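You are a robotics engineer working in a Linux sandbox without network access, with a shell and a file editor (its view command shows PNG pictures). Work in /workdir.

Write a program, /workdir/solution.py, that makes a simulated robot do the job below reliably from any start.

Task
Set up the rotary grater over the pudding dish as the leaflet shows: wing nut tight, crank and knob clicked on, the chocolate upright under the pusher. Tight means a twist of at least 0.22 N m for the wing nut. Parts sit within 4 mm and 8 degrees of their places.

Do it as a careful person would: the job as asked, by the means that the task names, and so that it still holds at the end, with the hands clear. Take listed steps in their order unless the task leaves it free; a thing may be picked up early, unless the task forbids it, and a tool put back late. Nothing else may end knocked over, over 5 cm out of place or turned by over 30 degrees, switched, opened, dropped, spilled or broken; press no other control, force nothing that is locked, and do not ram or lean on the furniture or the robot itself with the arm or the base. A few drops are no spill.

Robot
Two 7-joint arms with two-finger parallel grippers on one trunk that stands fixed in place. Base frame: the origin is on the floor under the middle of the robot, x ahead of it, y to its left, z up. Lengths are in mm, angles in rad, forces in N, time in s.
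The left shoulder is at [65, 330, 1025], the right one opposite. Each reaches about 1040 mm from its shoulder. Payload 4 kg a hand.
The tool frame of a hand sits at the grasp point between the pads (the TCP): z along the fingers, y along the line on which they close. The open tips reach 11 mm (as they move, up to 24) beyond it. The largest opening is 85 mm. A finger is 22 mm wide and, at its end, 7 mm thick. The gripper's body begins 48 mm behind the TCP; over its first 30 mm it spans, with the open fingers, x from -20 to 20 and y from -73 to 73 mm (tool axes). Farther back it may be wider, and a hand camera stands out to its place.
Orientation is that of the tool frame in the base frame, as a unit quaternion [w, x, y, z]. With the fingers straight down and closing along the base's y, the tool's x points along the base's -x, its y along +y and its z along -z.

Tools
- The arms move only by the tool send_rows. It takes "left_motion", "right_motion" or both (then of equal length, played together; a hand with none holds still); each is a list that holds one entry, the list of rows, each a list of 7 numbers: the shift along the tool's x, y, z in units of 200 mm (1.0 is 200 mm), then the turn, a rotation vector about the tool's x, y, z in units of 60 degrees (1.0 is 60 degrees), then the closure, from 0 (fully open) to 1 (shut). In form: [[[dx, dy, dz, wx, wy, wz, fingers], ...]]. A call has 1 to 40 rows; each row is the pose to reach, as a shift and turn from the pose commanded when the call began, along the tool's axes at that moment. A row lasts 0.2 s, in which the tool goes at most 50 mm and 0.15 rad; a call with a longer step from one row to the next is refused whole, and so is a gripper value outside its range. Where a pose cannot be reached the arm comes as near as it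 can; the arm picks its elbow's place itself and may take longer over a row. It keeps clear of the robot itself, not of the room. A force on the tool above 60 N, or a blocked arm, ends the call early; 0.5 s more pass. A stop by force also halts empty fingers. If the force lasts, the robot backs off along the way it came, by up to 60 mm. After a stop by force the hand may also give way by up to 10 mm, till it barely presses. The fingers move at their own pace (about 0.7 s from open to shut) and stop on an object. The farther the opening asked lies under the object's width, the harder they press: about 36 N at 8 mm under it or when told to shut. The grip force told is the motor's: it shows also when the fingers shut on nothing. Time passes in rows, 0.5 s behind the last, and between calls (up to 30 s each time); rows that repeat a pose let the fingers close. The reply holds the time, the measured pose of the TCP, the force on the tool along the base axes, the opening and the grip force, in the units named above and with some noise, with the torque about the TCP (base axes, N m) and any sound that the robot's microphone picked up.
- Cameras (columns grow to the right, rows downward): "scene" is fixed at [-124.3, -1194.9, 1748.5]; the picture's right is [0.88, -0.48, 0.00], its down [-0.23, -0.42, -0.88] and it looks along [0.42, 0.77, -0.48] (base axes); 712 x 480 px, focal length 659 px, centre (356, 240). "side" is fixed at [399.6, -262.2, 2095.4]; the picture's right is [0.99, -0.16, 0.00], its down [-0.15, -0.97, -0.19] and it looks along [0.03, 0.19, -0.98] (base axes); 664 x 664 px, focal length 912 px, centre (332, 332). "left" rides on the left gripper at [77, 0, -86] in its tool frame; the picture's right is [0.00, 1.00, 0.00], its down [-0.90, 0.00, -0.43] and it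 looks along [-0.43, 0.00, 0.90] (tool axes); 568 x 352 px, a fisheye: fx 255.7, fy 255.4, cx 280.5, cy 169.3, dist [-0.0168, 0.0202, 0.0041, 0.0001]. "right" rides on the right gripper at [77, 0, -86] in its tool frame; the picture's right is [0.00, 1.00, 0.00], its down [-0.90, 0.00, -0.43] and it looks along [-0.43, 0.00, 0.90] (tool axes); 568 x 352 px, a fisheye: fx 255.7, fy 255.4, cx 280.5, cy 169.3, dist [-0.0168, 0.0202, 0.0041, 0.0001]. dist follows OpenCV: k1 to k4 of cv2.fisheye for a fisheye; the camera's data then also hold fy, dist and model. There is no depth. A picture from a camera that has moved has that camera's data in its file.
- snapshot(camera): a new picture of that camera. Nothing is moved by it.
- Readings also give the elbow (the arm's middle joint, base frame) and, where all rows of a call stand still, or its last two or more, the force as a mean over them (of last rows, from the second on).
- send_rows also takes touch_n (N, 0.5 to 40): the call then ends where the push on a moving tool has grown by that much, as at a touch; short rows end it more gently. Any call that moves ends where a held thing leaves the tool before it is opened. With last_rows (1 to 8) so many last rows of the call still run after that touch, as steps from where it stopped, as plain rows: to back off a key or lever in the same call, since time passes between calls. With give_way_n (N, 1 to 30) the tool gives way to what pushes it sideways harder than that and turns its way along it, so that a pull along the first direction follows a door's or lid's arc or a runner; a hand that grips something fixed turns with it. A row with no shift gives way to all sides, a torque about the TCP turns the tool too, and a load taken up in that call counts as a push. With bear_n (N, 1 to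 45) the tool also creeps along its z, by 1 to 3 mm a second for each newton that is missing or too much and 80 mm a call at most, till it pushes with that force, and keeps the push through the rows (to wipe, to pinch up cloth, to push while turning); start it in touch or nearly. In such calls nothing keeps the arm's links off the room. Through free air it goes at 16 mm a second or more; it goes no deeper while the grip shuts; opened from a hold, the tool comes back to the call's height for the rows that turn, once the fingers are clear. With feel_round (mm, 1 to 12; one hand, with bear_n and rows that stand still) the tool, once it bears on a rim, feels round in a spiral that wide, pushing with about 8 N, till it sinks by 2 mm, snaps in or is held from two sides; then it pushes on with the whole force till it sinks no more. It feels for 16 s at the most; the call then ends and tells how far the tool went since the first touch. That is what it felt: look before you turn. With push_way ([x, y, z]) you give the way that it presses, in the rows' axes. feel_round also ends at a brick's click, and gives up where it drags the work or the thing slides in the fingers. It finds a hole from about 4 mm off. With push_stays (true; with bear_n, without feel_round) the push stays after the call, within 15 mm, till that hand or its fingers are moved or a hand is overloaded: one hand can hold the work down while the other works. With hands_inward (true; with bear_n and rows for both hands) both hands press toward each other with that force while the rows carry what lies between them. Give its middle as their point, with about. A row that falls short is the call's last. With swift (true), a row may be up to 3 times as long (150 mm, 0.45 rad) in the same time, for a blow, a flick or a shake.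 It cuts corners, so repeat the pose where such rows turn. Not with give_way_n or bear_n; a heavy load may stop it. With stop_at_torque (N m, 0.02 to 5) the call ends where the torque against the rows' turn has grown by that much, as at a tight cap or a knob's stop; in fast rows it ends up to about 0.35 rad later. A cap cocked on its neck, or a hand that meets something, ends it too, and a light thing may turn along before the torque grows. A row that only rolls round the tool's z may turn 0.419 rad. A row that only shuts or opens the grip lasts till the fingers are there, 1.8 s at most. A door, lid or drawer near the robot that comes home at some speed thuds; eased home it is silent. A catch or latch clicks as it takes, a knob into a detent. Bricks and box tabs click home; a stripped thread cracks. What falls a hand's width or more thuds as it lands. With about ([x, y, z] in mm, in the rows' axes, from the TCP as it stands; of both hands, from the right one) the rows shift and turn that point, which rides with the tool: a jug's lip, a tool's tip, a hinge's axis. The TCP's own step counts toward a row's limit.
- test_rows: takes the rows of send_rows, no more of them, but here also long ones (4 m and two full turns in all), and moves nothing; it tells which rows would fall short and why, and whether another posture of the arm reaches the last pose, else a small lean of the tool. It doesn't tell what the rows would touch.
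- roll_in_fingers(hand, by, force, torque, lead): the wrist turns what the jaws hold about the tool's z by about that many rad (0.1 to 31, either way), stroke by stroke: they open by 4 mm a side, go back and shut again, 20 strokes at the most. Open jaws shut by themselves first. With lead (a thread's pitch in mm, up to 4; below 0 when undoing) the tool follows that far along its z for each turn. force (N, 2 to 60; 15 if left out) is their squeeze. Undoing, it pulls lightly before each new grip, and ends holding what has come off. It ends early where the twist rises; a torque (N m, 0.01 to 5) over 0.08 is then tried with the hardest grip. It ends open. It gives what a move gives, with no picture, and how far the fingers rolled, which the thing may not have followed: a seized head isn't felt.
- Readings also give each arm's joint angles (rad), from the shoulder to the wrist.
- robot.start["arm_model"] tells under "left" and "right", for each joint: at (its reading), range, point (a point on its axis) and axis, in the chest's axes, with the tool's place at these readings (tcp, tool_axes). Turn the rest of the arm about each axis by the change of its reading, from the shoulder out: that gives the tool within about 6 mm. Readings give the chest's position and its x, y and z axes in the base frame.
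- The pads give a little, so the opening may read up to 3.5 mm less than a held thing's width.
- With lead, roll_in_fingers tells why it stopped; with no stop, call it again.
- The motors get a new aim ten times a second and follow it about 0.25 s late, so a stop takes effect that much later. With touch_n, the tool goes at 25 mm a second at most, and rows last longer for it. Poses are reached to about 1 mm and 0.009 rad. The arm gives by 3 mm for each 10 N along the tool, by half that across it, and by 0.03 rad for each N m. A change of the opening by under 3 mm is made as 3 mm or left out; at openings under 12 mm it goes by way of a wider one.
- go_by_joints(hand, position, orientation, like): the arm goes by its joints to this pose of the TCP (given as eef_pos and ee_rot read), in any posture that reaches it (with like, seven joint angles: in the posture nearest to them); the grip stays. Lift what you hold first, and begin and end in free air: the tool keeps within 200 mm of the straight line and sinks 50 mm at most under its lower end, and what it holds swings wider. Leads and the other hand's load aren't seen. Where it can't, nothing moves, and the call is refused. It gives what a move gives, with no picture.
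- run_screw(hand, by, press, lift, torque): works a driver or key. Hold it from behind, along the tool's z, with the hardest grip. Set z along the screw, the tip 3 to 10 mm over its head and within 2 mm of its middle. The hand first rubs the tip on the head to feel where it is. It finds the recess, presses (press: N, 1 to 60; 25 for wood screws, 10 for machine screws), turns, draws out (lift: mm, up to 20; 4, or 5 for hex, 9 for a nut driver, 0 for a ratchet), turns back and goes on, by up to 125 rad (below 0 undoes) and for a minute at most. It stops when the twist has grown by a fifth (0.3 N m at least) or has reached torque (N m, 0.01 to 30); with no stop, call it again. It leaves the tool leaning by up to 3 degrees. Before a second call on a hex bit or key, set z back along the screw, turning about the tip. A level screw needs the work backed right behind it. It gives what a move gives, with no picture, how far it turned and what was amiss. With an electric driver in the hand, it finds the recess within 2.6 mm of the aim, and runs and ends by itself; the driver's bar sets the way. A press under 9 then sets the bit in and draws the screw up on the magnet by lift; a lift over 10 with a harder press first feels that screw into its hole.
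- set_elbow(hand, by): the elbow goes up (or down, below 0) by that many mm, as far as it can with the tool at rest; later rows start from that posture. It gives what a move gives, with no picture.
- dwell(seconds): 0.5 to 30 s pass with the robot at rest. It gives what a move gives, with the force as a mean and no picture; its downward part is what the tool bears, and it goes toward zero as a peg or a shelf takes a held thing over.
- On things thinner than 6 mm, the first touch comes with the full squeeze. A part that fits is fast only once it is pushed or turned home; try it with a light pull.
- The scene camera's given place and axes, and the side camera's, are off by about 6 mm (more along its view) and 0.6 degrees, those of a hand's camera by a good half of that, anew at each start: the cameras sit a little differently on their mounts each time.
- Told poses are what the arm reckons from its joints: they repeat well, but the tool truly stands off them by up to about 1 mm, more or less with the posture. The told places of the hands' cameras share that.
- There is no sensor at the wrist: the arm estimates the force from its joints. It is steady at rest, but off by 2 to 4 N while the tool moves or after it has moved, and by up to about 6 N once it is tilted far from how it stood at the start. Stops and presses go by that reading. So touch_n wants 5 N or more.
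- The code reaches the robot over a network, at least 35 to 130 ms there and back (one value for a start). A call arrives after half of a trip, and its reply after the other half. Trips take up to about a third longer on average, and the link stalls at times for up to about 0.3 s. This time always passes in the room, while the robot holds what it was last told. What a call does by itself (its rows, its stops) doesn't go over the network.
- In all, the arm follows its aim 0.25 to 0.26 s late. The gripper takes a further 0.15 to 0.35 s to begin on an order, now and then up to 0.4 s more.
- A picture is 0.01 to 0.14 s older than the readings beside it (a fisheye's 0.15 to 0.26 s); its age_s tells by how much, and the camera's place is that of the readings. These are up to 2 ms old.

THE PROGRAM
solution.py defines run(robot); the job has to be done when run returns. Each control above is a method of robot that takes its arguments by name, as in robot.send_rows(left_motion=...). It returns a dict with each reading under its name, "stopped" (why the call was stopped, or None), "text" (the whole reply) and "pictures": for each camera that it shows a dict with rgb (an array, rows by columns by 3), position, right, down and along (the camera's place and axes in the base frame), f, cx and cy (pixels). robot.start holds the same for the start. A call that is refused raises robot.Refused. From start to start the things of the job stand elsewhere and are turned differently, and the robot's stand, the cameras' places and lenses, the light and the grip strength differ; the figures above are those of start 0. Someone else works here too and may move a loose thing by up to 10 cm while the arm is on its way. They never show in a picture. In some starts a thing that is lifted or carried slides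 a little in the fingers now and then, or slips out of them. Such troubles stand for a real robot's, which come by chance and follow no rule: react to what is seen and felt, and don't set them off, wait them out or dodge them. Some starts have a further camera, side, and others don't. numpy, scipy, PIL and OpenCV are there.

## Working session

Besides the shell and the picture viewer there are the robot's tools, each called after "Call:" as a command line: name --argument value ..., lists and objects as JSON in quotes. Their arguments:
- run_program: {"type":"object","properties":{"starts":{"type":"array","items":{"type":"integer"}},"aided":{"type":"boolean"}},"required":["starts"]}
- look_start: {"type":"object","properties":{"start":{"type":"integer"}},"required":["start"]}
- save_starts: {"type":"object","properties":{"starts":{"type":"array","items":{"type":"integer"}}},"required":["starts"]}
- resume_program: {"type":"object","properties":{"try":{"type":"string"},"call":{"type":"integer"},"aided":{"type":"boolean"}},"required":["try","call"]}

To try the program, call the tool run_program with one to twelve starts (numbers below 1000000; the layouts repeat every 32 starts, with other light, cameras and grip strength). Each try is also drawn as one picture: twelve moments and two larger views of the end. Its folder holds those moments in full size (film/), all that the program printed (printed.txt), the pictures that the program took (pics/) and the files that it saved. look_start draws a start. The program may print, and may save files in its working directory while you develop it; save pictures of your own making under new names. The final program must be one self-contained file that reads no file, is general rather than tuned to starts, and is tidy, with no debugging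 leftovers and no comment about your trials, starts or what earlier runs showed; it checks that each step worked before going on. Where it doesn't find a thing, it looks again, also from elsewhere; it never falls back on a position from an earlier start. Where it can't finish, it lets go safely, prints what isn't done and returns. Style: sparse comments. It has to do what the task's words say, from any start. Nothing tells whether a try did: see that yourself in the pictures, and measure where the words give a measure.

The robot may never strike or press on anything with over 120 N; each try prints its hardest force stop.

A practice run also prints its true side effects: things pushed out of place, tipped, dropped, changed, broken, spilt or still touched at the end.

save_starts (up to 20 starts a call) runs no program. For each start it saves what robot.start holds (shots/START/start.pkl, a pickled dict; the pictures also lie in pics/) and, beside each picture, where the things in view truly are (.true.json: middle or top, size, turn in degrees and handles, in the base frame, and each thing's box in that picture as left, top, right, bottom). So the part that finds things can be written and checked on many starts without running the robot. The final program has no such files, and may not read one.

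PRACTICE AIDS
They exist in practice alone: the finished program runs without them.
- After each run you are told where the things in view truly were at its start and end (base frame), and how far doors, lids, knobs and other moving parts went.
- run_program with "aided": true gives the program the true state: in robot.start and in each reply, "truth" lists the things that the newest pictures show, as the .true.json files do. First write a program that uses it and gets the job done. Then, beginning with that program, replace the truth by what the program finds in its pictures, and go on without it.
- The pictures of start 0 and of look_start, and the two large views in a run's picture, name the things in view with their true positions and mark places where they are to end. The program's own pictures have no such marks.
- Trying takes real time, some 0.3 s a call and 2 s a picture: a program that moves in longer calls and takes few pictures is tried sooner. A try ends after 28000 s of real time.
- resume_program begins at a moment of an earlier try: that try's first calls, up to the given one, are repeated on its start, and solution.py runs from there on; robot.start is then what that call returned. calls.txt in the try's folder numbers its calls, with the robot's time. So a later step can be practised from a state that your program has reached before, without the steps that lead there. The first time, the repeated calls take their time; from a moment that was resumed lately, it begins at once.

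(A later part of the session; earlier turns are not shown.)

Call:
run_program --starts '[95,100,97,3,20,30]' --aided true

```text
start 95: the program ran to its end; ended at 2465 s after 1304 calls; force stops 0; side effects: none; picture: runs/054_start95/film.png
truly, at the start (base frame, mm): grater base middle [536.0, 108.0, 927.0], turned 85.0 degrees; grater housing middle [475.0, 253.0, 965.0], turned -86.0 degrees; thick washer middle [506.0, -97.0, 904.0], turned -149.0 degrees; pudding dish middle [644.0, 250.0, 918.0], turned 86.0 degrees; grater drum middle [658.0, 107.0, 929.0], turned -91.0 degrees; grater hopper middle [461.0, -42.0, 920.0], turned -86.0 degrees; chocolate chunk middle [424.0, 103.0, 915.0], turned 71.0 degrees; grater pusher middle [664.0, -7.0, 928.0], turned 158.0 degrees; wing nut middle [559.0, -45.0, 909.0], turned 6.0 degrees; grater crank middle [590.0, -132.0, 915.0], turned 75.0 degrees; crank knob middle [417.0, -108.0, 912.0], turned 164.0 degrees; small burner cap middle [569.0, -352.0, 931.0], turned -90.0 degrees; front left knob middle [443.0, -424.0, 921.0], turned to 0.0 degrees (shut 0.0, open 160.0); small burner crown middle [569.0, -352.0, 923.0], turned -90.0 degrees; pan support middle [569.0, -352.0, 931.0], turned -90.0 degrees; oven mode dial middle [335.0, -329.0, 808.0], turned to 0.0 degrees (shut 0.0, open 270.0)
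truly, at the end (base frame, mm): grater base middle [512.0, 111.0, 927.0], turned -68.0 degrees; grater housing middle [518.0, 79.0, 983.0], turned -68.0 degrees; thick washer middle [484.0, 69.0, 929.0], turned 98.0 degrees; pudding dish middle [513.0, 152.0, 927.0], turned -16.0 degrees; grater drum middle [514.0, 156.0, 965.0], turned 60.0 degrees; grater hopper middle [461.0, -42.0, 920.0], turned -86.0 degrees; chocolate chunk middle [396.0, -192.0, 915.0], turned 90.0 degrees; grater pusher middle [664.0, -7.0, 928.0], turned 158.0 degrees; wing nut middle [484.0, 68.0, 942.0], turned -8.0 degrees; grater crank middle [536.0, -133.0, 915.0], turned -81.0 degrees; crank knob middle [417.0, -108.0, 912.0], turned 164.0 degrees; drum rest middle [658.0, 110.0, 906.0], turned -84.0 degrees; top left drawer unit drawer middle [578.0, 58.0, 780.0], slid to 0.0 (shut 0.0, open 470.0); small burner cap middle [569.0, -352.0, 931.0], turned -90.0 degrees; small burner crown middle [569.0, -352.0, 923.0], turned -90.0 degrees; pan support middle [569.0, -352.0, 931.0], turned -90.0 degrees
truly, parts that move: front left knob turns from 0 (shut) to 160 (open) degrees: 0 at the start, 0 to 0 on the way, 0 at the end; oven mode dial turns from 0 (shut) to 270 (open) degrees: 0 at the start, 0 to 0 on the way, 0 at the end; back left knob turns from 0 (shut) to 160 (open) degrees: 0 at the start, 0 to 0 on the way, 0 at the end; top left drawer unit drawer slides from 0 (shut) to 470 (open) mm: 0 at the start, 0 to 0 on the way, 0 at the end; fridge door turns from 0 (shut) to 112 (open) degrees: 0 at the start, 0 to 0 on the way, 0 at the end; second left drawer unit drawer slides from 0 (shut) to 470 (open) mm: 0 at the start, 0 to 0 on the way, 0 at the end
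trying again: forced washer
trying again: forced dish
trying again: drum left 18 short
trying again: the crank doesn't go in
trying again: the crank doesn't go in
trying again: the crank doesn't go in
trying again: the crank doesn't go in
trying again: the crank doesn't go in
trying again: the crank has slipped out of the fingers
trying again: the crank doesn't go in
CAP
summary turn_base set_down:chocolate turn_base turns6.21 set_down:crank set_down:crank set_down:crank set_down:crank set_down:crank set_down:crank find_missing set_down:crank
calls 1304 real 2694 loose {'crank', 'pusher', 'knob', 'chocolate', 'hopper'}

start 100: the program ran to its end; ended at 880 s after 396 calls; force stops 0; side effects: none; picture: runs/054_start100/film.png
truly, at the start (base frame, mm): grater base middle [586.0, 7.0, 927.0], turned -98.0 degrees; grater housing middle [604.0, 189.0, 965.0], turned -2.0 degrees; thick washer middle [478.0, -79.0, 904.0], turned 97.0 degrees; pudding dish middle [714.0, 199.0, 918.0], turned -100.0 degrees; grater drum middle [727.0, 54.0, 929.0], turned -104.0 degrees; grater hopper middle [761.0, -135.0, 920.0], turned -9.0 degrees; chocolate chunk middle [513.0, 144.0, 915.0], turned -143.0 degrees; grater pusher middle [607.0, -208.0, 928.0], turned 110.0 degrees; wing nut middle [534.0, -147.0, 909.0], turned -62.0 degrees; grater crank middle [702.0, -216.0, 915.0], turned -42.0 degrees; crank knob middle [653.0, -144.0, 912.0], turned -75.0 degrees; oven mode dial middle [435.0, -379.0, 808.0], turned to 0.0 degrees (shut 0.0, open 270.0); drum rest middle [727.0, 57.0, 906.0], turned -96.0 degrees; front left knob middle [543.0, -474.0, 921.0], turned to 0.0 degrees (shut 0.0, open 160.0); small burner cap middle [669.0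, -402.0, 931.0], turned -90.0 degrees; small burner crown middle [669.0, -402.0, 923.0], turned -90.0 degrees
truly, at the end (base frame, mm): grater base middle [585.0, 8.0, 927.0], turned -99.0 degrees; grater housing middle [574.0, -23.0, 983.0], turned -99.0 degrees; thick washer middle [538.0, -16.0, 929.0], turned 101.0 degrees; pudding dish middle [606.0, 43.0, 927.0], turned 119.0 degrees; grater drum middle [626.0, 134.0, 929.0], turned 115.0 degrees; grater hopper middle [761.0, -135.0, 920.0], turned -9.0 degrees; chocolate chunk middle [513.0, 144.0, 915.0], turned -143.0 degrees; grater pusher middle [607.0, -208.0, 928.0], turned 110.0 degrees; wing nut middle [539.0, -16.0, 942.0], turned -168.0 degrees; grater crank middle [702.0, -216.0, 915.0], turned -42.0 degrees; crank knob middle [653.0, -144.0, 912.0], turned -75.0 degrees; fridge door middle [411.0, 581.0, 1262.0], turned to 0.0 degrees (shut 0.0, open 112.0)
truly, parts that move: oven mode dial turns from 0 (shut) to 270 (open) degrees: 0 at the start, 0 to 0 on the way, 0 at the end; front left knob turns from 0 (shut) to 160 (open) degrees: 0 at the start, 0 to 0 on the way, 0 at the end; back left knob turns from 0 (shut) to 160 (open) degrees: 0 at the start, 0 to 0 on the way, 0 at the end; top left drawer unit drawer slides from 0 (shut) to 470 (open) mm: 0 at the start, 0 to 0 on the way, 0 at the end; fridge door turns from 0 (shut) to 112 (open) degrees: 0 at the start, 0 to 0 on the way, 0 at the end; second left drawer unit drawer slides from 0 (shut) to 470 (open) mm: 0 at the start, 0 to 0 on the way, 0 at the end
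trying again: forced nut
trying again: forced dish
trying again: drum left 42 short
giving up: can't find the drum
not done: the drum isn't mounted; the crank isn't mounted; the knob isn't mounted; the hopper isn't mounted; the chocolate isn't mounted; the pusher isn't mounted
summary turns6.22 find_missing
calls 396 real 1233 loose {'drum', 'crank', 'hopper', 'knob', 'pusher', 'chocolate'}

start 97: the program ran to its end; ended at 972 s after 508 calls; force stops 0; side effects: gr drum is still touched; gr crank is still touched; picture: runs/054_start97/film.png
truly, at the start (base frame, mm): grater base middle [531.0, -82.0, 927.0], turned -91.0 degrees; grater housing middle [563.0, 81.0, 965.0], turned 48.0 degrees; thick washer middle [477.0, -281.0, 904.0], turned -147.0 degrees; pudding dish middle [702.0, 102.0, 918.0], turned -101.0 degrees; grater drum middle [664.0, -49.0, 929.0], turned -90.0 degrees; grater hopper middle [645.0, -147.0, 920.0], turned 70.0 degrees; chocolate chunk middle [674.0, -219.0, 915.0], turned -178.0 degrees; grater pusher middle [728.0, -201.0, 928.0], turned 89.0 degrees; wing nut middle [471.0, 58.0, 909.0], turned 73.0 degrees; grater crank middle [584.0, -249.0, 915.0], turned 64.0 degrees; crank knob middle [422.0, -60.0, 912.0], turned 93.0 degrees; fridge door middle [361.0, 481.0, 1262.0], turned to 0.0 degrees (shut 0.0, open 112.0)
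truly, at the end (base frame, mm): grater base middle [529.0, -82.0, 927.0], turned -93.0 degrees; grater housing middle [522.0, -114.0, 983.0], turned -93.0 degrees; thick washer middle [486.0, -111.0, 929.0], turned 175.0 degrees; pudding dish middle [548.0, -45.0, 927.0], turned 136.0 degrees; grater drum middle [549.0, -57.0, 990.0], turned -69.0 degrees; grater hopper middle [655.0, -318.0, 920.0], turned 90.0 degrees; chocolate chunk middle [674.0, -219.0, 915.0], turned -178.0 degrees; grater pusher middle [728.0, -201.0, 928.0], turned 89.0 degrees; wing nut middle [486.0, -110.0, 942.0], turned -35.0 degrees; grater crank middle [542.0, -191.0, 983.0], turned 7.0 degrees; crank knob middle [422.0, -60.0, 912.0], turned 93.0 degrees; drum rest middle [663.0, -46.0, 906.0], turned -81.0 degrees; top left drawer unit drawer middle [628.0, -92.0, 780.0], slid to 0.0 (shut 0.0, open 470.0); small burner cap middle [619.0, -502.0, 931.0], turned -90.0 degrees; small burner crown middle [619.0, -502.0, 923.0], turned -90.0 degrees; pan support middle [619.0, -502.0, 931.0], turned -90.0 degrees
truly, parts that move: fridge door turns from 0 (shut) to 112 (open) degrees: 0 at the start, 0 to 0 on the way, 0 at the end; top left drawer unit drawer slides from 0 (shut) to 470 (open) mm: 0 at the start, 0 to 0 on the way, 0 at the end; front left knob turns from 0 (shut) to 160 (open) degrees: 0 at the start, 0 to 0 on the way, 0 at the end; second left drawer unit drawer slides from 0 (shut) to 470 (open) mm: 0 at the start, 0 to 0 on the way, 0 at the end; oven mode dial turns from 0 (shut) to 270 (open) degrees: 0 at the start, 0 to 0 on the way, 0 at the end
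trying again: forced washer
trying again: forced dish
trying again: drum left 42 short
trying again: stopped in row 8 (left hand): the force on the tool changed by as much as was asked; the commanded pose now lies on the row's line, as far along as the tool got
trying again: stopped in row 8 (left hand): the force on the tool changed by as much as was asked; the commanded pose now lies on the row's line, as far along as the tool got
trying again: stopped in row 8 (left hand): the force on the tool changed by as much as was asked; the commanded pose now lies on the row's line, as far along as the tool got
trying again: stopped in row 8 (left hand): the force on the tool changed by as much as was asked; the commanded pose now lies on the row's line, as far along as the tool got
trying again: stopped in row 8 (left hand): the force on the tool changed by as much as was asked; the commanded pose now lies on the row's line, as far along as the tool got
trying again: stopped in row 8 (left hand): the force on the tool changed by as much as was asked; the commanded pose now lies on the row's line, as far along as the tool got
trying again: stopped in row 8 (left hand): the force on the tool changed by as much as was asked; the commanded pose now lies on the row's line, as far along as the tool got
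CAP
summary set_down:hopper turns6.26 set_down:drum
calls 508 real 759 loose {'pusher', 'knob', 'crank', 'hopper', 'chocolate'}

start 3: the program ran to its end; ended at 1535 s after 769 calls; force stops 0; side effects: gr drum is still touched; gr crank is still touched; picture: runs/054_start3/film.png
truly, at the start (base frame, mm): grater base middle [511.0, 71.0, 927.0], turned -95.0 degrees; grater housing middle [558.0, 249.0, 965.0], turned 77.0 degrees; thick washer middle [494.0, -75.0, 904.0], turned -10.0 degrees; pudding dish middle [696.0, 243.0, 918.0], turned -88.0 degrees; grater drum middle [704.0, 143.0, 929.0], turned -98.0 degrees; grater hopper middle [637.0, -33.0, 920.0], turned 56.0 degrees; chocolate chunk middle [448.0, -97.0, 915.0], turned 61.0 degrees; grater pusher middle [723.0, -151.0, 928.0], turned -176.0 degrees; wing nut middle [524.0, -131.0, 909.0], turned 62.0 degrees; grater crank middle [596.0, -131.0, 915.0], turned -107.0 degrees; crank knob middle [619.0, 75.0, 912.0], turned 142.0 degrees; small burner cap middle [619.0, -352.0, 931.0], turned -90.0 degrees; front left knob middle [493.0, -424.0, 921.0], turned to 0.0 degrees (shut 0.0, open 160.0); small burner crown middle [619.0, -352.0, 923.0], turned -90.0 degrees; pan support middle [619.0, -352.0, 931.0], turned -90.0 degrees; oven mode dial middle [385.0, -329.0, 808.0], turned to 0.0 degrees (shut 0.0, open 270.0)
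truly, at the end (base frame, mm): grater base middle [520.0, 72.0, 927.0], turned -92.0 degrees; grater housing middle [512.0, 40.0, 983.0], turned -92.0 degrees; thick washer middle [477.0, 43.0, 929.0], turned -71.0 degrees; pudding dish middle [539.0, 110.0, 929.0], turned 127.0 degrees; grater drum middle [546.0, 116.0, 994.0], turned -69.0 degrees; grater hopper middle [688.0, -59.0, 920.0], turned 90.0 degrees; chocolate chunk middle [448.0, -97.0, 915.0], turned 61.0 degrees; grater pusher middle [723.0, -151.0, 928.0], turned -176.0 degrees; wing nut middle [477.0, 43.0, 942.0], turned 39.0 degrees; grater crank middle [523.0, -36.0, 984.0], turned 5.0 degrees; crank knob middle [506.0, -133.0, 912.0], turned 155.0 degrees; drum rest middle [705.0, 146.0, 906.0], turned -90.0 degrees; top left drawer unit drawer middle [628.0, 58.0, 780.0], slid to 0.0 (shut 0.0, open 470.0); small burner cap middle [619.0, -352.0, 931.0], turned -90.0 degrees; small burner crown middle [619.0, -352.0, 923.0], turned -90.0 degrees; pan support middle [619.0, -352.0, 931.0], turned -90.0 degrees
truly, parts that move: front left knob turns from 0 (shut) to 160 (open) degrees: 0 at the start, 0 to 0 on the way, 0 at the end; oven mode dial turns from 0 (shut) to 270 (open) degrees: 0 at the start, 0 to 0 on the way, 0 at the end; top left drawer unit drawer slides from 0 (shut) to 470 (open) mm: 0 at the start, 0 to 0 on the way, 0 at the end; back left knob turns from 0 (shut) to 160 (open) degrees: 0 at the start, 0 to 0 on the way, 0 at the end; fridge door turns from 0 (shut) to 112 (open) degrees: 0 at the start, 0 to 0 on the way, 0 at the end; second left drawer unit drawer slides from 0 (shut) to 470 (open) mm: 0 at the start, 0 to 0 on the way, 0 at the end
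trying again: forced housing
trying again: forced washer
trying again: forced nut
trying again: forced dish
trying again: drum left 42 short
trying again: there is no way to move the drum as it seems to lie
trying again: the crank doesn't go in
trying again: stopped in row 9 (left hand): the force on the tool changed by as much as was asked; the commanded pose now lies on the row's line, as far along as the tool got
trying again: stopped in row 9 (left hand): the force on the tool changed by as much as was asked; the commanded pose now lies on the row's line, as far along as the tool got
trying again: stopped in row 7 (left hand): the force on the tool changed by as much as was asked; the commanded pose now lies on the row's line, as far along as the tool got
trying again: stopped in row 7 (left hand): the force on the tool changed by as much as was asked; the commanded pose now lies on the row's line, as far along as the tool got
trying again: stopped in row 9 (right hand): the force on the tool changed by as much as was asked; the commanded pose now lies on the row's line, as far along as the tool got
CAP
summary turns6.16 find_missing set_down:knob set_down:hopper set_down:crank set_down:crank
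calls 769 real 1401 loose {'knob', 'crank', 'hopper', 'pusher', 'chocolate'}

start 20: the program ran to its end; ended at 1258 s after 715 calls; force stops 0; side effects: none; picture: runs/054_start20/film.png
truly, at the start (base frame, mm): grater base middle [551.0, 105.0, 927.0], turned -87.0 degrees; grater housing middle [553.0, 275.0, 965.0], turned -134.0 degrees; thick washer middle [440.0, 150.0, 904.0], turned 81.0 degrees; pudding dish middle [680.0, 308.0, 918.0], turned -95.0 degrees; grater drum middle [695.0, 199.0, 929.0], turned -85.0 degrees; grater hopper middle [482.0, -53.0, 920.0], turned -129.0 degrees; chocolate chunk middle [608.0, -128.0, 915.0], turned -54.0 degrees; grater pusher middle [702.0, -54.0, 928.0], turned 73.0 degrees; wing nut middle [580.0, -31.0, 909.0], turned -134.0 degrees; grater crank middle [671.0, 27.0, 915.0], turned 123.0 degrees; crank knob middle [447.0, 63.0, 912.0], turned -17.0 degrees; front left knob middle [493.0, -374.0, 921.0], turned to 0.0 degrees (shut 0.0, open 160.0); oven mode dial middle [385.0, -279.0, 808.0], turned to 0.0 degrees (shut 0.0, open 270.0); small burner cap middle [619.0, -302.0, 931.0], turned -90.0 degrees; small burner crown middle [619.0, -302.0, 923.0], turned -90.0 degrees; pan support middle [619.0, -302.0, 931.0], turned -90.0 degrees
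truly, at the end (base frame, mm): grater base middle [549.0, 106.0, 927.0], turned -89.0 degrees; grater housing middle [543.0, 72.0, 983.0], turned -89.0 degrees; thick washer middle [508.0, 74.0, 929.0], turned -7.0 degrees; pudding dish middle [563.0, 144.0, 927.0], turned 126.0 degrees; grater drum middle [565.0, 74.0, 1007.0], turned 1.0 degrees; grater hopper middle [564.0, 76.0, 1057.0], turned -88.0 degrees; chocolate chunk middle [562.0, 77.0, 1045.0], turned 2.0 degrees; grater pusher middle [563.0, 77.0, 1088.0], turned 91.0 degrees; wing nut middle [507.0, 75.0, 942.0], turned 157.0 degrees; grater crank middle [566.0, 27.0, 984.0], turned -36.0 degrees; crank knob middle [567.0, 15.0, 956.0], turned 167.0 degrees; oven mode dial middle [385.0, -279.0, 808.0], turned to 0.0 degrees (shut 0.0, open 270.0); front left knob middle [493.0, -374.0, 921.0], turned to 0.0 degrees (shut 0.0, open 160.0); back left knob middle [493.0, -427.0, 921.0], turned to 0.0 degrees (shut 0.0, open 160.0)
truly, parts that move: front left knob turns from 0 (shut) to 160 (open) degrees: 0 at the start, 0 to 0 on the way, 0 at the end; oven mode dial turns from 0 (shut) to 270 (open) degrees: 0 at the start, 0 to 0 on the way, 0 at the end; back left knob turns from 0 (shut) to 160 (open) degrees: 0 at the start, 0 to 0 on the way, 0 at the end; top left drawer unit drawer slides from 0 (shut) to 470 (open) mm: 0 at the start, 0 to 0 on the way, 0 at the end; fridge door turns from 0 (shut) to 112 (open) degrees: 0 at the start, 0 to 0 on the way, 0 at the end; second left drawer unit drawer slides from 0 (shut) to 470 (open) mm: 0 at the start, 0 to 0 on the way, 0 at the end
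trying again: forced nut
trying again: forced dish
trying again: drum left 18 short
trying again: stopped in row 7 (left hand): the force on the tool changed by as much as was asked; the commanded pose now lies on the row's line, as far along as the tool got
trying again: stopped in row 7 (left hand): the force on the tool changed by as much as was asked; the commanded pose now lies on the row's line, as far along as the tool got
trying again: forced chocolate
the grater is set up
summary turns6.18 choc[-2.6 -2.4 -2.7] set_down:hopper set_down:chocolate choc[-1.  -2.  -0.6]
calls 715 real 996 loose set()

start 30: the program ran to its end; ended at 1078 s after 565 calls; force stops 0; side effects: none; picture: runs/054_start30/film.png
truly, at the start (base frame, mm): grater base middle [498.0, 86.0, 927.0], turned -91.0 degrees; grater housing middle [536.0, 287.0, 965.0], turned -95.0 degrees; thick washer middle [401.0, 234.0, 904.0], turned 134.0 degrees; pudding dish middle [637.0, 300.0, 918.0], turned 101.0 degrees; grater drum middle [656.0, 202.0, 929.0], turned -97.0 degrees; grater hopper middle [647.0, 57.0, 920.0], turned 120.0 degrees; chocolate chunk middle [673.0, -47.0, 915.0], turned -8.0 degrees; grater pusher middle [450.0, -64.0, 928.0], turned 101.0 degrees; wing nut middle [381.0, 59.0, 909.0], turned -81.0 degrees; grater crank middle [610.0, -76.0, 915.0], turned 93.0 degrees; crank knob middle [433.0, 336.0, 912.0], turned 142.0 degrees; small burner cap middle [569.0, -302.0, 931.0], turned -90.0 degrees; drum rest middle [656.0, 205.0, 906.0], turned -89.0 degrees; small burner crown middle [569.0, -302.0, 923.0], turned -90.0 degrees; pan support middle [569.0, -302.0, 931.0], turned -90.0 degrees; front left knob middle [443.0,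 -374.0, 921.0], turned to 0.0 degrees (shut 0.0, open 160.0)
truly, at the end (base frame, mm): grater base middle [495.0, 86.0, 927.0], turned -91.0 degrees; grater housing middle [488.0, 54.0, 983.0], turned -91.0 degrees; thick washer middle [453.0, 56.0, 929.0], turned 52.0 degrees; pudding dish middle [512.0, 123.0, 927.0], turned -115.0 degrees; grater drum middle [510.0, 54.0, 1007.0], turned 180.0 degrees; grater hopper middle [510.0, 56.0, 1057.0], turned 88.0 degrees; chocolate chunk middle [508.0, 56.0, 1045.0], turned -2.0 degrees; grater pusher middle [509.0, 56.0, 1088.0], turned 88.0 degrees; wing nut middle [453.0, 56.0, 942.0], turned -153.0 degrees; grater crank middle [509.0, 7.0, 984.0], turned -117.0 degrees; crank knob middle [509.0, -5.0, 956.0], turned 178.0 degrees; front left knob middle [443.0, -374.0, 921.0], turned to 0.0 degrees (shut 0.0, open 160.0); oven mode dial middle [335.0, -279.0, 808.0], turned to 0.0 degrees (shut 0.0, open 270.0); back left knob middle [443.0, -427.0, 921.0], turned to 0.0 degrees (shut 0.0, open 160.0); fridge door middle [311.0, 681.0, 1262.0], turned to 0.0 degrees (shut 0.0, open 112.0)
truly, parts that move: front left knob turns from 0 (shut) to 160 (open) degrees: 0 at the start, 0 to 0 on the way, 0 at the end; oven mode dial turns from 0 (shut) to 270 (open) degrees: 0 at the start, 0 to 0 on the way, 0 at the end; back left knob turns from 0 (shut) to 160 (open) degrees: 0 at the start, 0 to 0 on the way, 0 at the end; fridge door turns from 0 (shut) to 112 (open) degrees: 0 at the start, 0 to 0 on the way, 0 at the end; top left drawer unit drawer slides from 0 (shut) to 470 (open) mm: 0 at the start, 0 to 0 on the way, 0 at the end; second left drawer unit drawer slides from 0 (shut) to 470 (open)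 mm: 0 at the start, 0 to 0 on the way, 0 at the end
trying again: forced washer
trying again: forced dish
trying again: forced drum
trying again: drum left 7 short
trying again: forced pusher
the grater is set up
summary turns6.22 choc[ 0.  -2.  -0.4]
calls 565 real 853 loose set()
```

```bash
cd /workdir && wc -l src/* && cat mk.sh && cat tr.sh && grep -n "def " src/l_next.py src/m_job.py src/k_handle.py src/j_watch.py
```

```text
   149 src/a_geom.py
   111 src/b_view.py
   164 src/c_parts.py
   320 src/d_see.py
    92 src/e_kin.py
   202 src/f_room.py
    99 src/g_arm.py
   273 src/h_plan.py
   142 src/i_cell.py
   257 src/j_watch.py
   110 src/k_handle.py
   106 src/l_next.py
   471 src/m_job.py
  2496 total
#!/bin/sh
# mk.sh [final | RUNDIR CALL]
cd /workdir
if [ "$1" = final ]; then cat src/[a-z]_*.py > solution.py; exit; fi
cat src/[a-z]_*.py dev_tail.py > solution.py
if [ -n "$1" ]; then echo "RESUME = ('$1', $2)" >> solution.py; fi
#!/bin/bash
# tr.sh RUN START [FROM TO] : without range, no call lines
f=/workdir/runs/$(printf %03d $1)_start$2/trace.txt
if [ -z "$3" ]; then grep -v '^\[[0-9]* [0-9]*s\] *\. ' $f; else awk -v a=$3 -v b=$4 '{n=substr($1,2)+0} n>=a && n<=b' $f; fi | sed -E 's/^\[([0-9]+) [0-9]+s\] +/\1 /; s/ +/ /g; s/\[ /[/g; s/ \]/]/g; s/; the commanded pose[^|]*//; s/the force on the tool changed by as much as was asked/TOUCH/; s/\(right hand\)|\(left hand\)//g' | cut -c1-${W:-190}
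src/l_next.py:9:    def __init__(self, robot):
src/l_next.py:13:    def foreseen(self, name, at):
src/l_next.py:17:    def seat_plan(self, name, at=None):
src/l_next.py:24:    def seat_cost(self, name, at):
src/l_next.py:28:    def backing_pose(self, arm, at, plan=None):
src/l_next.py:44:    def aside(self, name, keep_clear=()):
src/l_next.py:48:    def shut_in(self, name):
src/l_next.py:50:        def ways(at):
src/l_next.py:60:    def make_way(self, name):
src/l_next.py:67:    def clear_round(self, name):
src/l_next.py:74:    def next_move(self, name):
src/l_next.py:97:    def set_aside(self, name, keep_clear=()):
src/l_next.py:101:    def stuck(self, name):
src/m_job.py:12:    def __init__(self, arm, base, tilt):
src/m_job.py:17:    def swing(self):
src/m_job.py:21:    def pried(self):
src/m_job.py:25:    def twist(self):
src/m_job.py:30:    def at(self, swing):
src/m_job.py:33:    def swings(self, to, step):
src/m_job.py:36:    def way(self, to):
src/m_job.py:39:    def grip(self, swing):
src/m_job.py:44:    def drive(self, to, piece):
src/m_job.py:55:    def lag(self, expected):
src/m_job.py:61:    def release(self):
src/m_job.py:68:    def holds_again(self, end):
src/m_job.py:78:    def __init__(self, robot):
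src/m_job.py:82:    def aim(self, plan, own_turn):
src/m_job.py:102:    def insert(self, arm, seat, aside):
src/m_job.py:109:        def short():
src/m_job.py:124:    def back_drum(self, arm, plan=None, short=0):
src/m_job.py:136:    def leave_drum(self, arm):
src/m_job.py:140:    def push_drum_home(self, views):
src/m_job.py:155:    def click_on(self, arm, way):
src/m_job.py:160:        def push(hand):
src/m_job.py:163:        def press(steps):
src/m_job.py:180:    def seat(self, plan):
src/m_job.py:208:    def check_landing(self, arm):
src/m_job.py:221:    def sits(self, name, views):
src/m_job.py:229:    def confirm(self, name, views):
src/m_job.py:243:    def nut_postures(self):
src/m_job.py:259:    def tighten(self):
src/m_job.py:306:    def turn_needed(self, spot):
src/m_job.py:308:        def room(facing):
src/m_job.py:317:    def turn_base(self):
src/m_job.py:328:        def way(base, by):
src/m_job.py:366:    def recover(self):
src/m_job.py:377:    def fell_into_seat(self, name):
src/m_job.py:392:    def find_again(self, name):
src/m_job.py:401:    def step(self):
src/m_job.py:425:    def inspect(self):
src/m_job.py:433:    def do(self):
src/m_job.py:450:    def finish(self):
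src/m_job.py:464:def run(robot):
src/k_handle.py:9:    def holder(self, name):
src/k_handle.py:12:    def take(self, plan):
src/k_handle.py:39:    def fetch(self, plan):
src/k_handle.py:48:    def let_go(self, arm):
src/k_handle.py:54:    def lower(self, arm):
src/k_handle.py:62:    def set_down(self, plan):
src/k_handle.py:74:    def free_spots(self, name, keep_clear):
src/k_handle.py:87:    def lay_anew(self, name, suits, keep_clear=()):
src/j_watch.py:15:    def __init__(self, robot):
src/j_watch.py:20:    def assembly(self):
src/j_watch.py:23:    def aloft(self, name):
src/j_watch.py:26:    def known(self):
src/j_watch.py:30:    def put(self, name, T):
src/j_watch.py:38:    def note_rest(self):
src/j_watch.py:44:    def calibrate(self, arm, views):
src/j_watch.py:52:    def remount(self, arm, views, mount):
src/j_watch.py:57:    def get_bearings(self):
src/j_watch.py:79:    def recognise(self, views, names, any_way=False):
src/j_watch.py:97:    def right_way_round(self, views, T):
src/j_watch.py:104:    def check_find(self, name):
src/j_watch.py:109:    def examine(self, name):
src/j_watch.py:121:    def find_missing(self):
src/j_watch.py:136:    def locate(self, view, name):
src/j_watch.py:149:    def locate_assembly(self, view, focus):
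src/j_watch.py:157:        def near(T):
src/j_watch.py:170:    def locate_in_hand(self, view, arm):
src/j_watch.py:196:    def locate_crank(self, view):
src/j_watch.py:202:        def contrast(T):
src/j_watch.py:218:    def chute_filled(self, view):
src/j_watch.py:226:    def measure_chocolate(self, views):
src/j_watch.py:243:    def locate_wings(self, view):
src/j_watch.py:250:    def watch(self, view):
```

```bash
cd /workdir && cat src/m_job.py
```

```text
# ---------------------------------------------------------------- the job

SWING = 58
TIGHT = 0.42


class Wrench:
    """An arm at work on the wing nut; its swing round the stud is in degrees, and falls as the nut goes on."""

    def __init__(self, arm, base, tilt):
        self.arm, self.base, self.tilt, self.stud = arm, base, tilt, base @ STUD
        self.idle, self.narrowest, self.upset = self.twist(), np.inf, False

    @property
    def swing(self):
        return heading((inv(self.base) @ self.arm.T)[:3, 2]) - 90

    @property
    def pried(self):
        """Do the wings force the pads off the hub? That takes over twice the twist that is asked for."""
        return self.narrowest + 1.1 < self.arm.opening < 27

    def twist(self):
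        """The torque on the hand about the stud, in N m."""
        lever = (self.arm.T - self.stud)[:3, 3] / 1000
        return (self.arm.moment + np.cross(lever, self.arm.force))[2]

    def at(self, swing):
        return wrench(self.base, swing, self.tilt)

    def swings(self, to, step):
        return np.linspace(self.swing, to, int(abs(to - self.swing) / step) + 2)[1:].tolist()

    def way(self, to):
        return [self.at(swing) for swing in self.swings(to, 8) + [to] * 2]

    def grip(self, swing):
        self.arm.check(self.arm.follow(self.way(swing)))
        self.arm.open_to(0, self.at(swing))
        self.narrowest, self.upset = self.arm.opening, self.arm.opening < 12

    def drive(self, to, piece):
        """Turn the nut, `piece` degrees at a time, until it resists; true if it ends early."""
        for goal in self.swings(to, piece):
            turns = [turn(EZ, swing - self.swing) for swing in self.swings(goal, 8) + [goal] * 3]
            reply = self.arm.follow([self.stud @ R @ inv(self.stud) @ self.arm.T for R in turns], stop_at_torque=0.9)
            self.narrowest = min(self.narrowest, self.arm.opening)
            self.upset = self.narrowest < 12 or "out of reach" in reply["text"]
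            if reply["stopped"] or self.upset or self.pried or self.twist() - self.idle > TIGHT + 0.12:
                return True
        return False

    def lag(self, expected):
        """By how many degrees the gripped wings trail the pads."""
        if self.arm.opening > 31:
            return np.clip(expected + 4, 60, 85)
        return 11 if self.arm.opening < 18 else np.degrees(np.arcsin(self.arm.opening / 34.2)) - 6

    def release(self):
        """Open the fingers; gives the twist that this lets off, which is free of the reading's own bias."""
        loaded = self.twist()
        self.arm.open_to(46)
        self.idle = self.twist()
        return loaded - self.idle

    def holds_again(self, end):
        """Take the nut once more and turn it the last bit to this swing; true if it resists again."""
        end = max(end, -SWING - 2)
        self.grip(min(end + 10, SWING))
        self.drive(end, 12)
        blocked = self.pried or bool(self.arm.cell.reply["stopped"])
        return (self.release() > TIGHT - 0.08 or blocked) and not self.upset


class Job(Strategy):
    def __init__(self, robot):
        super().__init__(robot)
        self.tight, self.screwed, self.landings, self.unseen = False, 0, 0, set()

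    def aim(self, plan, own_turn):
        """Look at the held part and its seat; gives the seat, with the part's own turn in it."""
        arm, name = plan.arm, plan.name
        view = arm.look()
        self.locate_in_hand(view, arm)
        self.locate_assembly(view, plan.goal.pose[:3, 3] + 0.4 * plan.goal.out)
        if name == "knob":
            self.locate_crank(view)
        self.watch(view)
        seat = seat_of(name, self.at, self.loose) @ own_turn
        if name == "knob":
            seat[:3, :3] = (self.at["housing"] @ SEATS["crank"].pose @ own_turn)[:3, :3]
        T = seat @ inv(arm.held)
        far, turned = gap(T, plan.goal.pose @ inv(plan.held))
        if (far > 8 or turned > 10) and not any(Planner(self, name, self.at).places(arm.held, plan.width, [plan.goal._replace(pose=seat)])):
            raise Trouble(f"the {name} has shifted in the fingers")
        if self.space(arm).elbow_room(arm.q, [moved(T, plan.goal.out), T]) < 0:
            raise Trouble(f"the {name} has turned in the fingers, and the wrist would touch the furniture")
        return seat

    def insert(self, arm, seat, aside):
        """Slide the held part along its axis into its seat, or else back out. It is aimed `aside` mm farther from
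        the camera, the way in which a picture tells least."""
        name, way, lead, slack = arm.holds, -seat[:3, 2], SEATS[arm.holds].lead, SEATS[arm.holds].slack
        sight = seat[:3, 3] - lead * way - (arm.T @ EYE)[:3, 3]
        T = moved(seat @ inv(arm.held), aside * unit(sight - (sight @ way) * way))

        def short():
            if arm.opening < arm.width - 5:
                raise Trouble(f"the {name} has slipped out of the fingers")
            return (T[:3, 3] - arm.T[:3, 3]) @ way

        arm.go(moved(T, (4 - lead) * way), step=5, rest=2, touch_n=10)
        arm.move(moved(T, (0 if name == "chocolate" else 4) * way), step=1.5, touch_n=7)
        if short() > slack - 0.5 and name != "knob":
            arm.slide(-2 * way)
            arm.follow([arm.T] * 3, bear_n=8, feel_round=4, push_way=(way @ arm.T[:3, :3]).tolist())
        if short() < slack:
            return True
        arm.go(moved(arm.T, (short() - lead) * way), step=5)
        return False

    def back_drum(self, arm, plan=None, short=0):
        """Bring the fingertips against the drum's collar; push the drum home if it is `short` of that."""
        found = self.backing_pose(arm, self.at, plan)
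        if found is None:
            raise Trouble(f"the {arm.side} hand can't get behind the drum")
        (T, posture), out = found, self.at["drum"][:3, 2]
        arm.open_to(36)
        self.travel(arm, moved(T, 10 * out + 60 * EZ), posture)
        arm.go(moved(T, 10 * out), step=8, touch_n=12)
        arm.move(moved(T, -(4 + short) * out), step=1, touch_n=8 if short else 5)
        arm.slide(0.8 * out)

    def leave_drum(self, arm):
        arm.slide(10 * self.at["drum"][:3, 2], step=5)
        self.withdraw(arm)

    def push_drum_home(self, views):
        """If the pictures show the drum stuck part of the way in, push it on; true if so."""
        seat = self.at["drum"]
        match = max((refit(views, "drum", seat @ shift(z=short), self.at, SEATED) for short in range(0, 52, 3)), key=share)
        short = (inv(seat) @ match.pose)[2, 3]
        if match.share < 0.4 or short < 2.5:
            return False
        self.at["drum"] = seat @ shift(z=short)
        arm = self.left if self.backing_pose(self.left, self.at) else self.right
        self.park(self.other(arm))
        self.back_drum(arm, short=short)
        self.at["drum"] = seat
        self.leave_drum(arm)
        return True

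    def click_on(self, arm, way):
        """Press with both hands toward each other until the part snaps on; if no snap is heard, try it with a pull."""
        name, ways = arm.holds, {arm: way, self.other(arm): -way}
        idle = {hand: hand.force for hand in ways}

        def push(hand):
            return (idle[hand] - hand.force) @ ways[hand]

        def press(steps):
            self.call("send_rows", **{hand.side + "_motion": hand.rows([moved(hand.T, d * ways[hand])] * 3) for hand, d in steps.items()})

        for force in np.arange(7, 48 if name == "crank" else 32, 4):
            if not self.snapped:
                press({hand: np.clip(0.4 * (force - push(hand)), -2, 4) for hand in ways})
        for _ in range(4):
            if max(map(push, ways)) > 3:
                press({hand: -0.35 * max(push(hand) + 1, 0) for hand in ways})
        if self.snapped:
            return True
        T = arm.T
        arm.move(moved(T, -SEATS[name].lead * way), step=1, touch_n=6)
        if arm.opening < arm.width - 5:
            raise Trouble(f"the {name} has slipped out of the fingers")
        return gap(T, arm.T)[0] < 6

    def seat(self, plan):
        arm, name, other = plan.arm, plan.name, self.other(plan.arm)
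        own_turn = inv(seat_of(name, self.at, self.loose)) @ plan.goal.pose
        self.fetch(plan)
        if name in CLICKED:
            self.back_drum(other, plan)
        for aside in (0, 1.5, -1.5, 0):
            seat, self.snapped = self.aim(plan, own_turn), False
            done = self.insert(arm, seat, aside) and (name not in CLICKED or self.click_on(arm, -seat[:3, 2]))
            if done:
                break
        if name in CLICKED:
            self.leave_drum(other)
        if not done:
            self.set_aside(name)
            raise Trouble(f"the {name} doesn't go in")
        if name == "knob":
            self.at["crank"] = self.at["housing"] @ SEATS["crank"].pose
            plumb = self.at["crank"] @ SEATS["knob"].pose
            arm.slide(plumb[:3, 3] - seat[:3, 3], step=2, touch_n=10)
            seat = plumb
        self.loose.discard(name)
        arm.holds, self.at[name] = None, landed(name, seat)
        self.let_go(arm)
        self.confirm(name, [arm.look()])
        if name == "chocolate":
            self.check_landing(arm)

    def check_landing(self, arm):
        """The chocolate falls the last bit and may bounce aside or askew; then it comes out again, after the hopper."""
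        arm.open_to(85)
        views = self.look_at(arm, apply(self.at["chocolate"], 30 * EZ), heading(arm.T[:3, 0]), 90, 160)
        if views and self.landings < 5:
            for T in [moved(arm.T, vec(*d, 0)) for d in circle(16, 8)]:  # seen from all round, only its top stays sharp
                arm.move(T, touch_n=12)
                views.append(arm.look())
            x, y, twist = self.measure_chocolate(views)
            if np.hypot(x, 0.65 * y) > 2.7 or abs(twist) > 4.5:
                self.landings += 1
                self.loose |= {"hopper", "chocolate"}

    def sits(self, name, views):
        """Do the pictures show the part in its seat?"""
        T = self.at[name]
        if name == "chocolate":
            return any(map(self.chute_filled, views)) and ("hopper" in self.loose or self.sits("hopper", views))
        match = polish(views, name, refit(views, name, T, self.at, SEATED, WIDE[1:]), self.at, SEATED)
        return match.share > (0.4 if right_colour(views, name, T, self.at) else 0.55) and apart(name, match.pose, T)[0] < 5

    def confirm(self, name, views):
        """Make sure that the part is in its seat; it counts as loose again if it shows elsewhere."""
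        T = self.at[name]
        if self.sits(name, views) or any(self.sits(name, self.look_closely(centre(name, T), *side)) for side in THREE_SIDES):
            return
        self.loose.add(name)
        self.missing.add(name)
        self.find_missing()
        if name not in self.missing:
            raise Trouble(f"the {name} isn't in its place")
        self.loose.discard(name)
        self.put(name, T)
        self.unseen.add(name)

    def nut_postures(self):
        """The arm and lean that turn the wing nut most easily, and the posture to begin in."""
        base, points, best = self.at["base"], cloud({k: T for k, T in self.at.items() if k not in ("nut", "washer", "base")}), (np.inf,)
        for arm, tilt in product(self.arms, (45, 50, 40)):
            poses = [wrench(base, 0, tilt) @ shift(z=-45)] + [wrench(base, swing, tilt) for swing in (0, 30, SWING, 30, 0, -30, -SWING)]
            space = self.space(arm, points, hand_balls(46), alone=True)
            Q, cost = space.thread([space.postures(T, 14) for T in poses], arm.q)
            free = min(hand_clearance(T, 46, points) for T in poses)
            if free > 3 and Q:
                strokes = [wrench(base, SWING * np.sin(a), tilt) for a in np.arange(0, 11, np.pi / 10)]
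                cost += 20 / free + abs(tilt - 45) / 2 + max(60 - space.elbow_room(Q[0], strokes), 0) / 2
                best = min(best, (cost + 12 * self.setbacks["dish", arm], arm, tilt, Q[0]), key=lambda option: option[0])
        if len(best) == 1:
            raise Lost("there is no room to turn the wing nut")
        return best[1:]

    def tighten(self):
        """Turn the wing nut stroke by stroke, taking it now by its hub, now by its wing tips."""
        arm, tilt, posture = self.nut_postures()
        self.busy = arm
        self.park(self.other(arm))
        arm.open_to(46)
        self.travel(arm, wrench(self.at["base"], 0, tilt) @ shift(z=-45), posture)
        view = arm.look()
        self.locate_assembly(view, self.at["nut"][:3, 3])
        self.locate_wings(view)
        hand, careful, on_tips = Wrench(arm, self.at["base"], tilt), False, 0
        wings = heading((inv(hand.base) @ self.at["nut"])[:3, 0]) - 90
        arm.go(hand.at(0), step=5, touch_n=12)
        for _ in range(50):
            wings, careful = (wings + SWING - 18) % 180 - SWING + 18, careful or self.screwed > 5.2 * 360
            start = min(wings, SWING)
            if self.space(arm).elbow_room(arm.q, hand.way(start) + [hand.at(s) for s in np.linspace(start, -SWING, 12)]) < 0:
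                self.setbacks["dish", arm] += 1
                break
            hand.grip(start)
            if hand.upset:
                hand.release()
                break
            on_tips = on_tips + 1 if careful and arm.opening > 25 else 0
            if on_tips:  # under load the wing tips slide on the pads
                stopped = hand.drive(start - 24, 6.5)
            else:
                stopped = hand.drive(-SWING, 12.5 if careful else 180)
            lag, pried, strain = hand.lag(wings - start), hand.pried, hand.release()
            self.screwed += max(wings - hand.swing - lag, 0)
            wings = hand.swing + lag
            self.at["nut"] = hand.stud @ shift(z=max(20.6 - self.screwed / 360, 14.5)) @ turn(EZ, wings + 90)
            careful = careful or (stopped or strain > TIGHT) and self.screwed > 4 * 360
            if careful and not hand.upset:
                self.tight = pried or strain > TIGHT and hand.holds_again(hand.swing - 5) or on_tips > 2 and hand.holds_again(-SWING - 2)
            if self.tight or hand.upset:
                break
        arm.follow(hand.way(np.clip(hand.swing, -40, 40)))
        arm.go(arm.T @ shift(z=-25), step=8)
        self.withdraw(arm)
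        if hand.narrowest < 12 and self.screwed < 180:
            view = arm.look()
            self.locate_assembly(view, self.at["nut"][:3, 3])
            self.confirm("nut", [view])
        if not self.tight:
            raise Trouble("the wing nut isn't tight yet") if self.screwed < 15 * 360 else Lost("the wing nut's thread doesn't take")

    def turn_needed(self, spot):
        """How far the base has to turn, at this spot, for its stud to face the robot and leave a wrist room to work it."""
        def room(facing):
            tools = [wrench(pose(spot) @ turn(EZ, facing), swing, 40) for swing in (-SWING, SWING)]
            return min(room_gap(self.walls, apply(T, -self.right.chain.hand * EZ)) for T in tools)

        now = heading(self.at["base"][:3, 0])
        if abs(wrap(now + 90)) < 35 and room(now) > 76:
            return 0
        return wrap(max(range(-90, -60, 7), key=lambda facing: min(room(facing), 103)) - now)

    def turn_base(self):
        """Slide the base round by its post; first clear the room for that."""
        base, others = self.at["base"], {k: T for k, T in self.at.items() if k != "base"}
        points, offsets = cloud(others), plane(np.arange(-24, 25, 4), np.arange(-24, 25, 4), 0).reshape(-1, 3)
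        spots = base[:3, 3] + offsets
        room = np.minimum(cKDTree(points * (1, 1, 0)).query(spots * (1, 1, 0))[0], room_gap(self.walls, spots))
        best = (np.minimum(room, 118) - 0.15 * np.linalg.norm(offsets, axis=1)).argmax()
        if room[best] < 110:
            name = min(self.loose, key=lambda k: np.linalg.norm((apply(others[k], CLOUD[k]) - spots[best])[:, :2], axis=1).min())
            return self.set_aside(name, disc(spots[best], 120))

        def way(base, by):
            return [pose(spots[best]) @ turn(EZ, a) @ pose(R=base[:3, :3]) for a in np.linspace(0, by, int(abs(by) / 6) + 2)]

        options, short_way = [(np.inf,)], self.turn_needed(spots[best])
        for arm, S, tilt, by in product(self.arms, spins(4), (0, 20, -20), (short_way, short_way - 360 * np.sign(short_way))):
            grip = POST @ S @ pinch(across(0, 16), tilt, 22, 12)
            poses = [moved(base @ grip, 70 * EZ), base @ grip] + [T @ grip for T in way(base, by)[::-4][::-1]]
            if abs(by) < 200 and min(hand_clearance(T, 40, points) for T in poses) > 8:
                space = self.space(arm, points, hand_balls(40), alone=True)
                Q, cost = space.thread([space.postures(T, 14) for T in poses], arm.q)
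                cost += max(60 - space.elbow_room(Q[0], poses), 0) / 2 if Q else 0
                options.append((cost + abs(tilt) / 5 + 12 * self.setbacks["housing", arm], arm, grip, by, Q))
        if min(option[0] for option in options) == np.inf:
            raise Lost("the base can't be turned")
        _, arm, grip, by, Q = min(options, key=lambda option: option[0])
        self.busy = arm
        self.park(self.other(arm))
        arm.open_to(40)
        self.travel(arm, moved(base @ grip, 70 * EZ), Q[0])
        view = arm.look()
        self.locate_assembly(view, (base @ POST)[:3, 3])
        self.watch(view)
        if self.missing:
            raise Trouble("something has been moved")
        base = self.at["base"]
        arm.go(base @ grip, step=5, touch_n=10)
        self.missing.add("base")
        arm.open_to(0)
        if abs(arm.opening - 22) > 4:
            raise Trouble("the fingers have missed the post")
        arm.go(moved(arm.T, 12 * EZ), step=3, rest=2)
        arm.check(arm.follow([moved(T @ grip, 4 * EZ) for T in way(base, by)[:1] * 3 + way(base, by) + way(base, by)[-1:]]))
        self.put("base", way(base, by)[-1])
        arm.move(moved(arm.T, -12 * EZ), step=3, rest=2)
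        arm.open_to(40)
        arm.go(moved(arm.T, 70 * EZ), step=10)
        self.locate_assembly(arm.look(), (self.at["base"] @ POST)[:3, 3])

    def recover(self):
        """After a mishap: give up what has slipped out, and get the empty hands clear."""
        for arm in self.arms:
            if arm.holds and arm.opening < arm.width - 5:
                self.missing.add(arm.holds)
                arm.holds = None
            if not arm.holds:
                if arm.closure > 0.99:
                    arm.open_to(min(85, arm.opening + PLAY))
                self.withdraw(arm)

    def fell_into_seat(self, name):
        before, seat = self.at[name], landed(name, seat_of(name, self.at, self.loose))
        if name in CLICKED or np.linalg.norm((centre(name, before) - centre(name, seat))[:2]) > (90 if name == "drum" else 45):
            return False
        sight, self.at[name] = (centre(name, seat), 0, 85 if name == "chocolate" else 70), seat
        views = self.look_closely(*sight)
        if views and name == "nut":
            self.locate_wings(views[0])
        if views and name == "drum" and self.push_drum_home(views):
            views = self.look_closely(*sight)
        if self.sits(name, views):
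            return True
        self.at[name] = before
        return False

    def find_again(self, name):
        name = "chocolate" if name == "hopper" and name not in self.missing else name
        if name in self.missing and name in self.at and "base" not in self.missing and self.fell_into_seat(name):
            self.loose -= {name} - {"chocolate"}  # chocolate that has dropped in may lie any way, and comes out again
            return self.missing.discard(name)
        self.find_missing()
        if self.missing:
            raise Lost(f"can't find the {' and the '.join(sorted(self.missing))}")

    def step(self):
        """Do the next thing; false when nothing is left."""
        name = next((name for name in SEATS if name in self.loose), None)
        held = next((arm.holds for arm in self.arms if arm.holds), None)
        if not self.oriented:
            self.get_bearings()
        elif held and (held != name or "base" in self.missing):
            self.set_aside(held)
        elif self.missing and not held:
            self.find_again(name)
        elif name == "housing" and not held and abs(self.turn_needed(self.at["base"][:3, 3])) > 8:
            self.turn_base()
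        elif "chocolate" in self.loose and not held and self.aloft("chocolate"):
            self.loose.add("hopper")
            self.set_aside("hopper" if self.aloft("hopper") else "chocolate")
        elif "nut" not in self.loose and not self.tight:
            self.tighten()
        elif name:
            plan, mounts = self.next_move(name)
            self.seat(plan) if mounts else self.set_down(plan)
        else:
            return self.inspect()
        return True

    def inspect(self):
        """A last look at the whole; true if something has come loose."""
        views = self.look_closely(centre("hopper", self.at["hopper"]), 0, 65)
        for name in ("dish", "crank", "knob", "hopper", "pusher"):
            self.unseen.discard(name)
            self.confirm(name, views)
        return bool(self.loose)

    def do(self):
        troubles, troubled = Counter(), False
        while True:
            try:
                if troubled:
                    self.recover()
                troubled, self.busy = False, None
                if not self.step():
                    return
            except (Trouble, self.robot.Refused) as trouble:
                print("trying again:", trouble)
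                name, troubled = next((name for name in SEATS if name in self.loose), None), True
                troubles[name] += 1
                self.setbacks[name, self.busy] += troubles[name] > 1 or "arm" in str(trouble)
                if troubles[name] > 9:
                    raise Lost("too many things went wrong")

    def finish(self):
        """Put down what is still held, take the hands clear, and tell what isn't done."""
        for arm in self.arms if self.room else ():
            with suppress(Trouble, self.robot.Refused):
                if arm.holds:
                    self.lower(arm)
                self.recover()
                self.park(arm)
        undone = [f"the {name} isn't mounted" for name in SEATS if name in self.loose]
        undone += [f"the {name} can't be seen in its place" for name in sorted(self.unseen - self.loose)]
        undone += ["the wing nut isn't tight"] * (not self.tight)
        print("not done: " + "; ".join(undone) if undone else "the grater is set up")


def run(robot):
    job = Job(robot)
    try:
        job.do()
    except Lost as reason:
        print("giving up:", reason)
    finally:
        job.finish()
```

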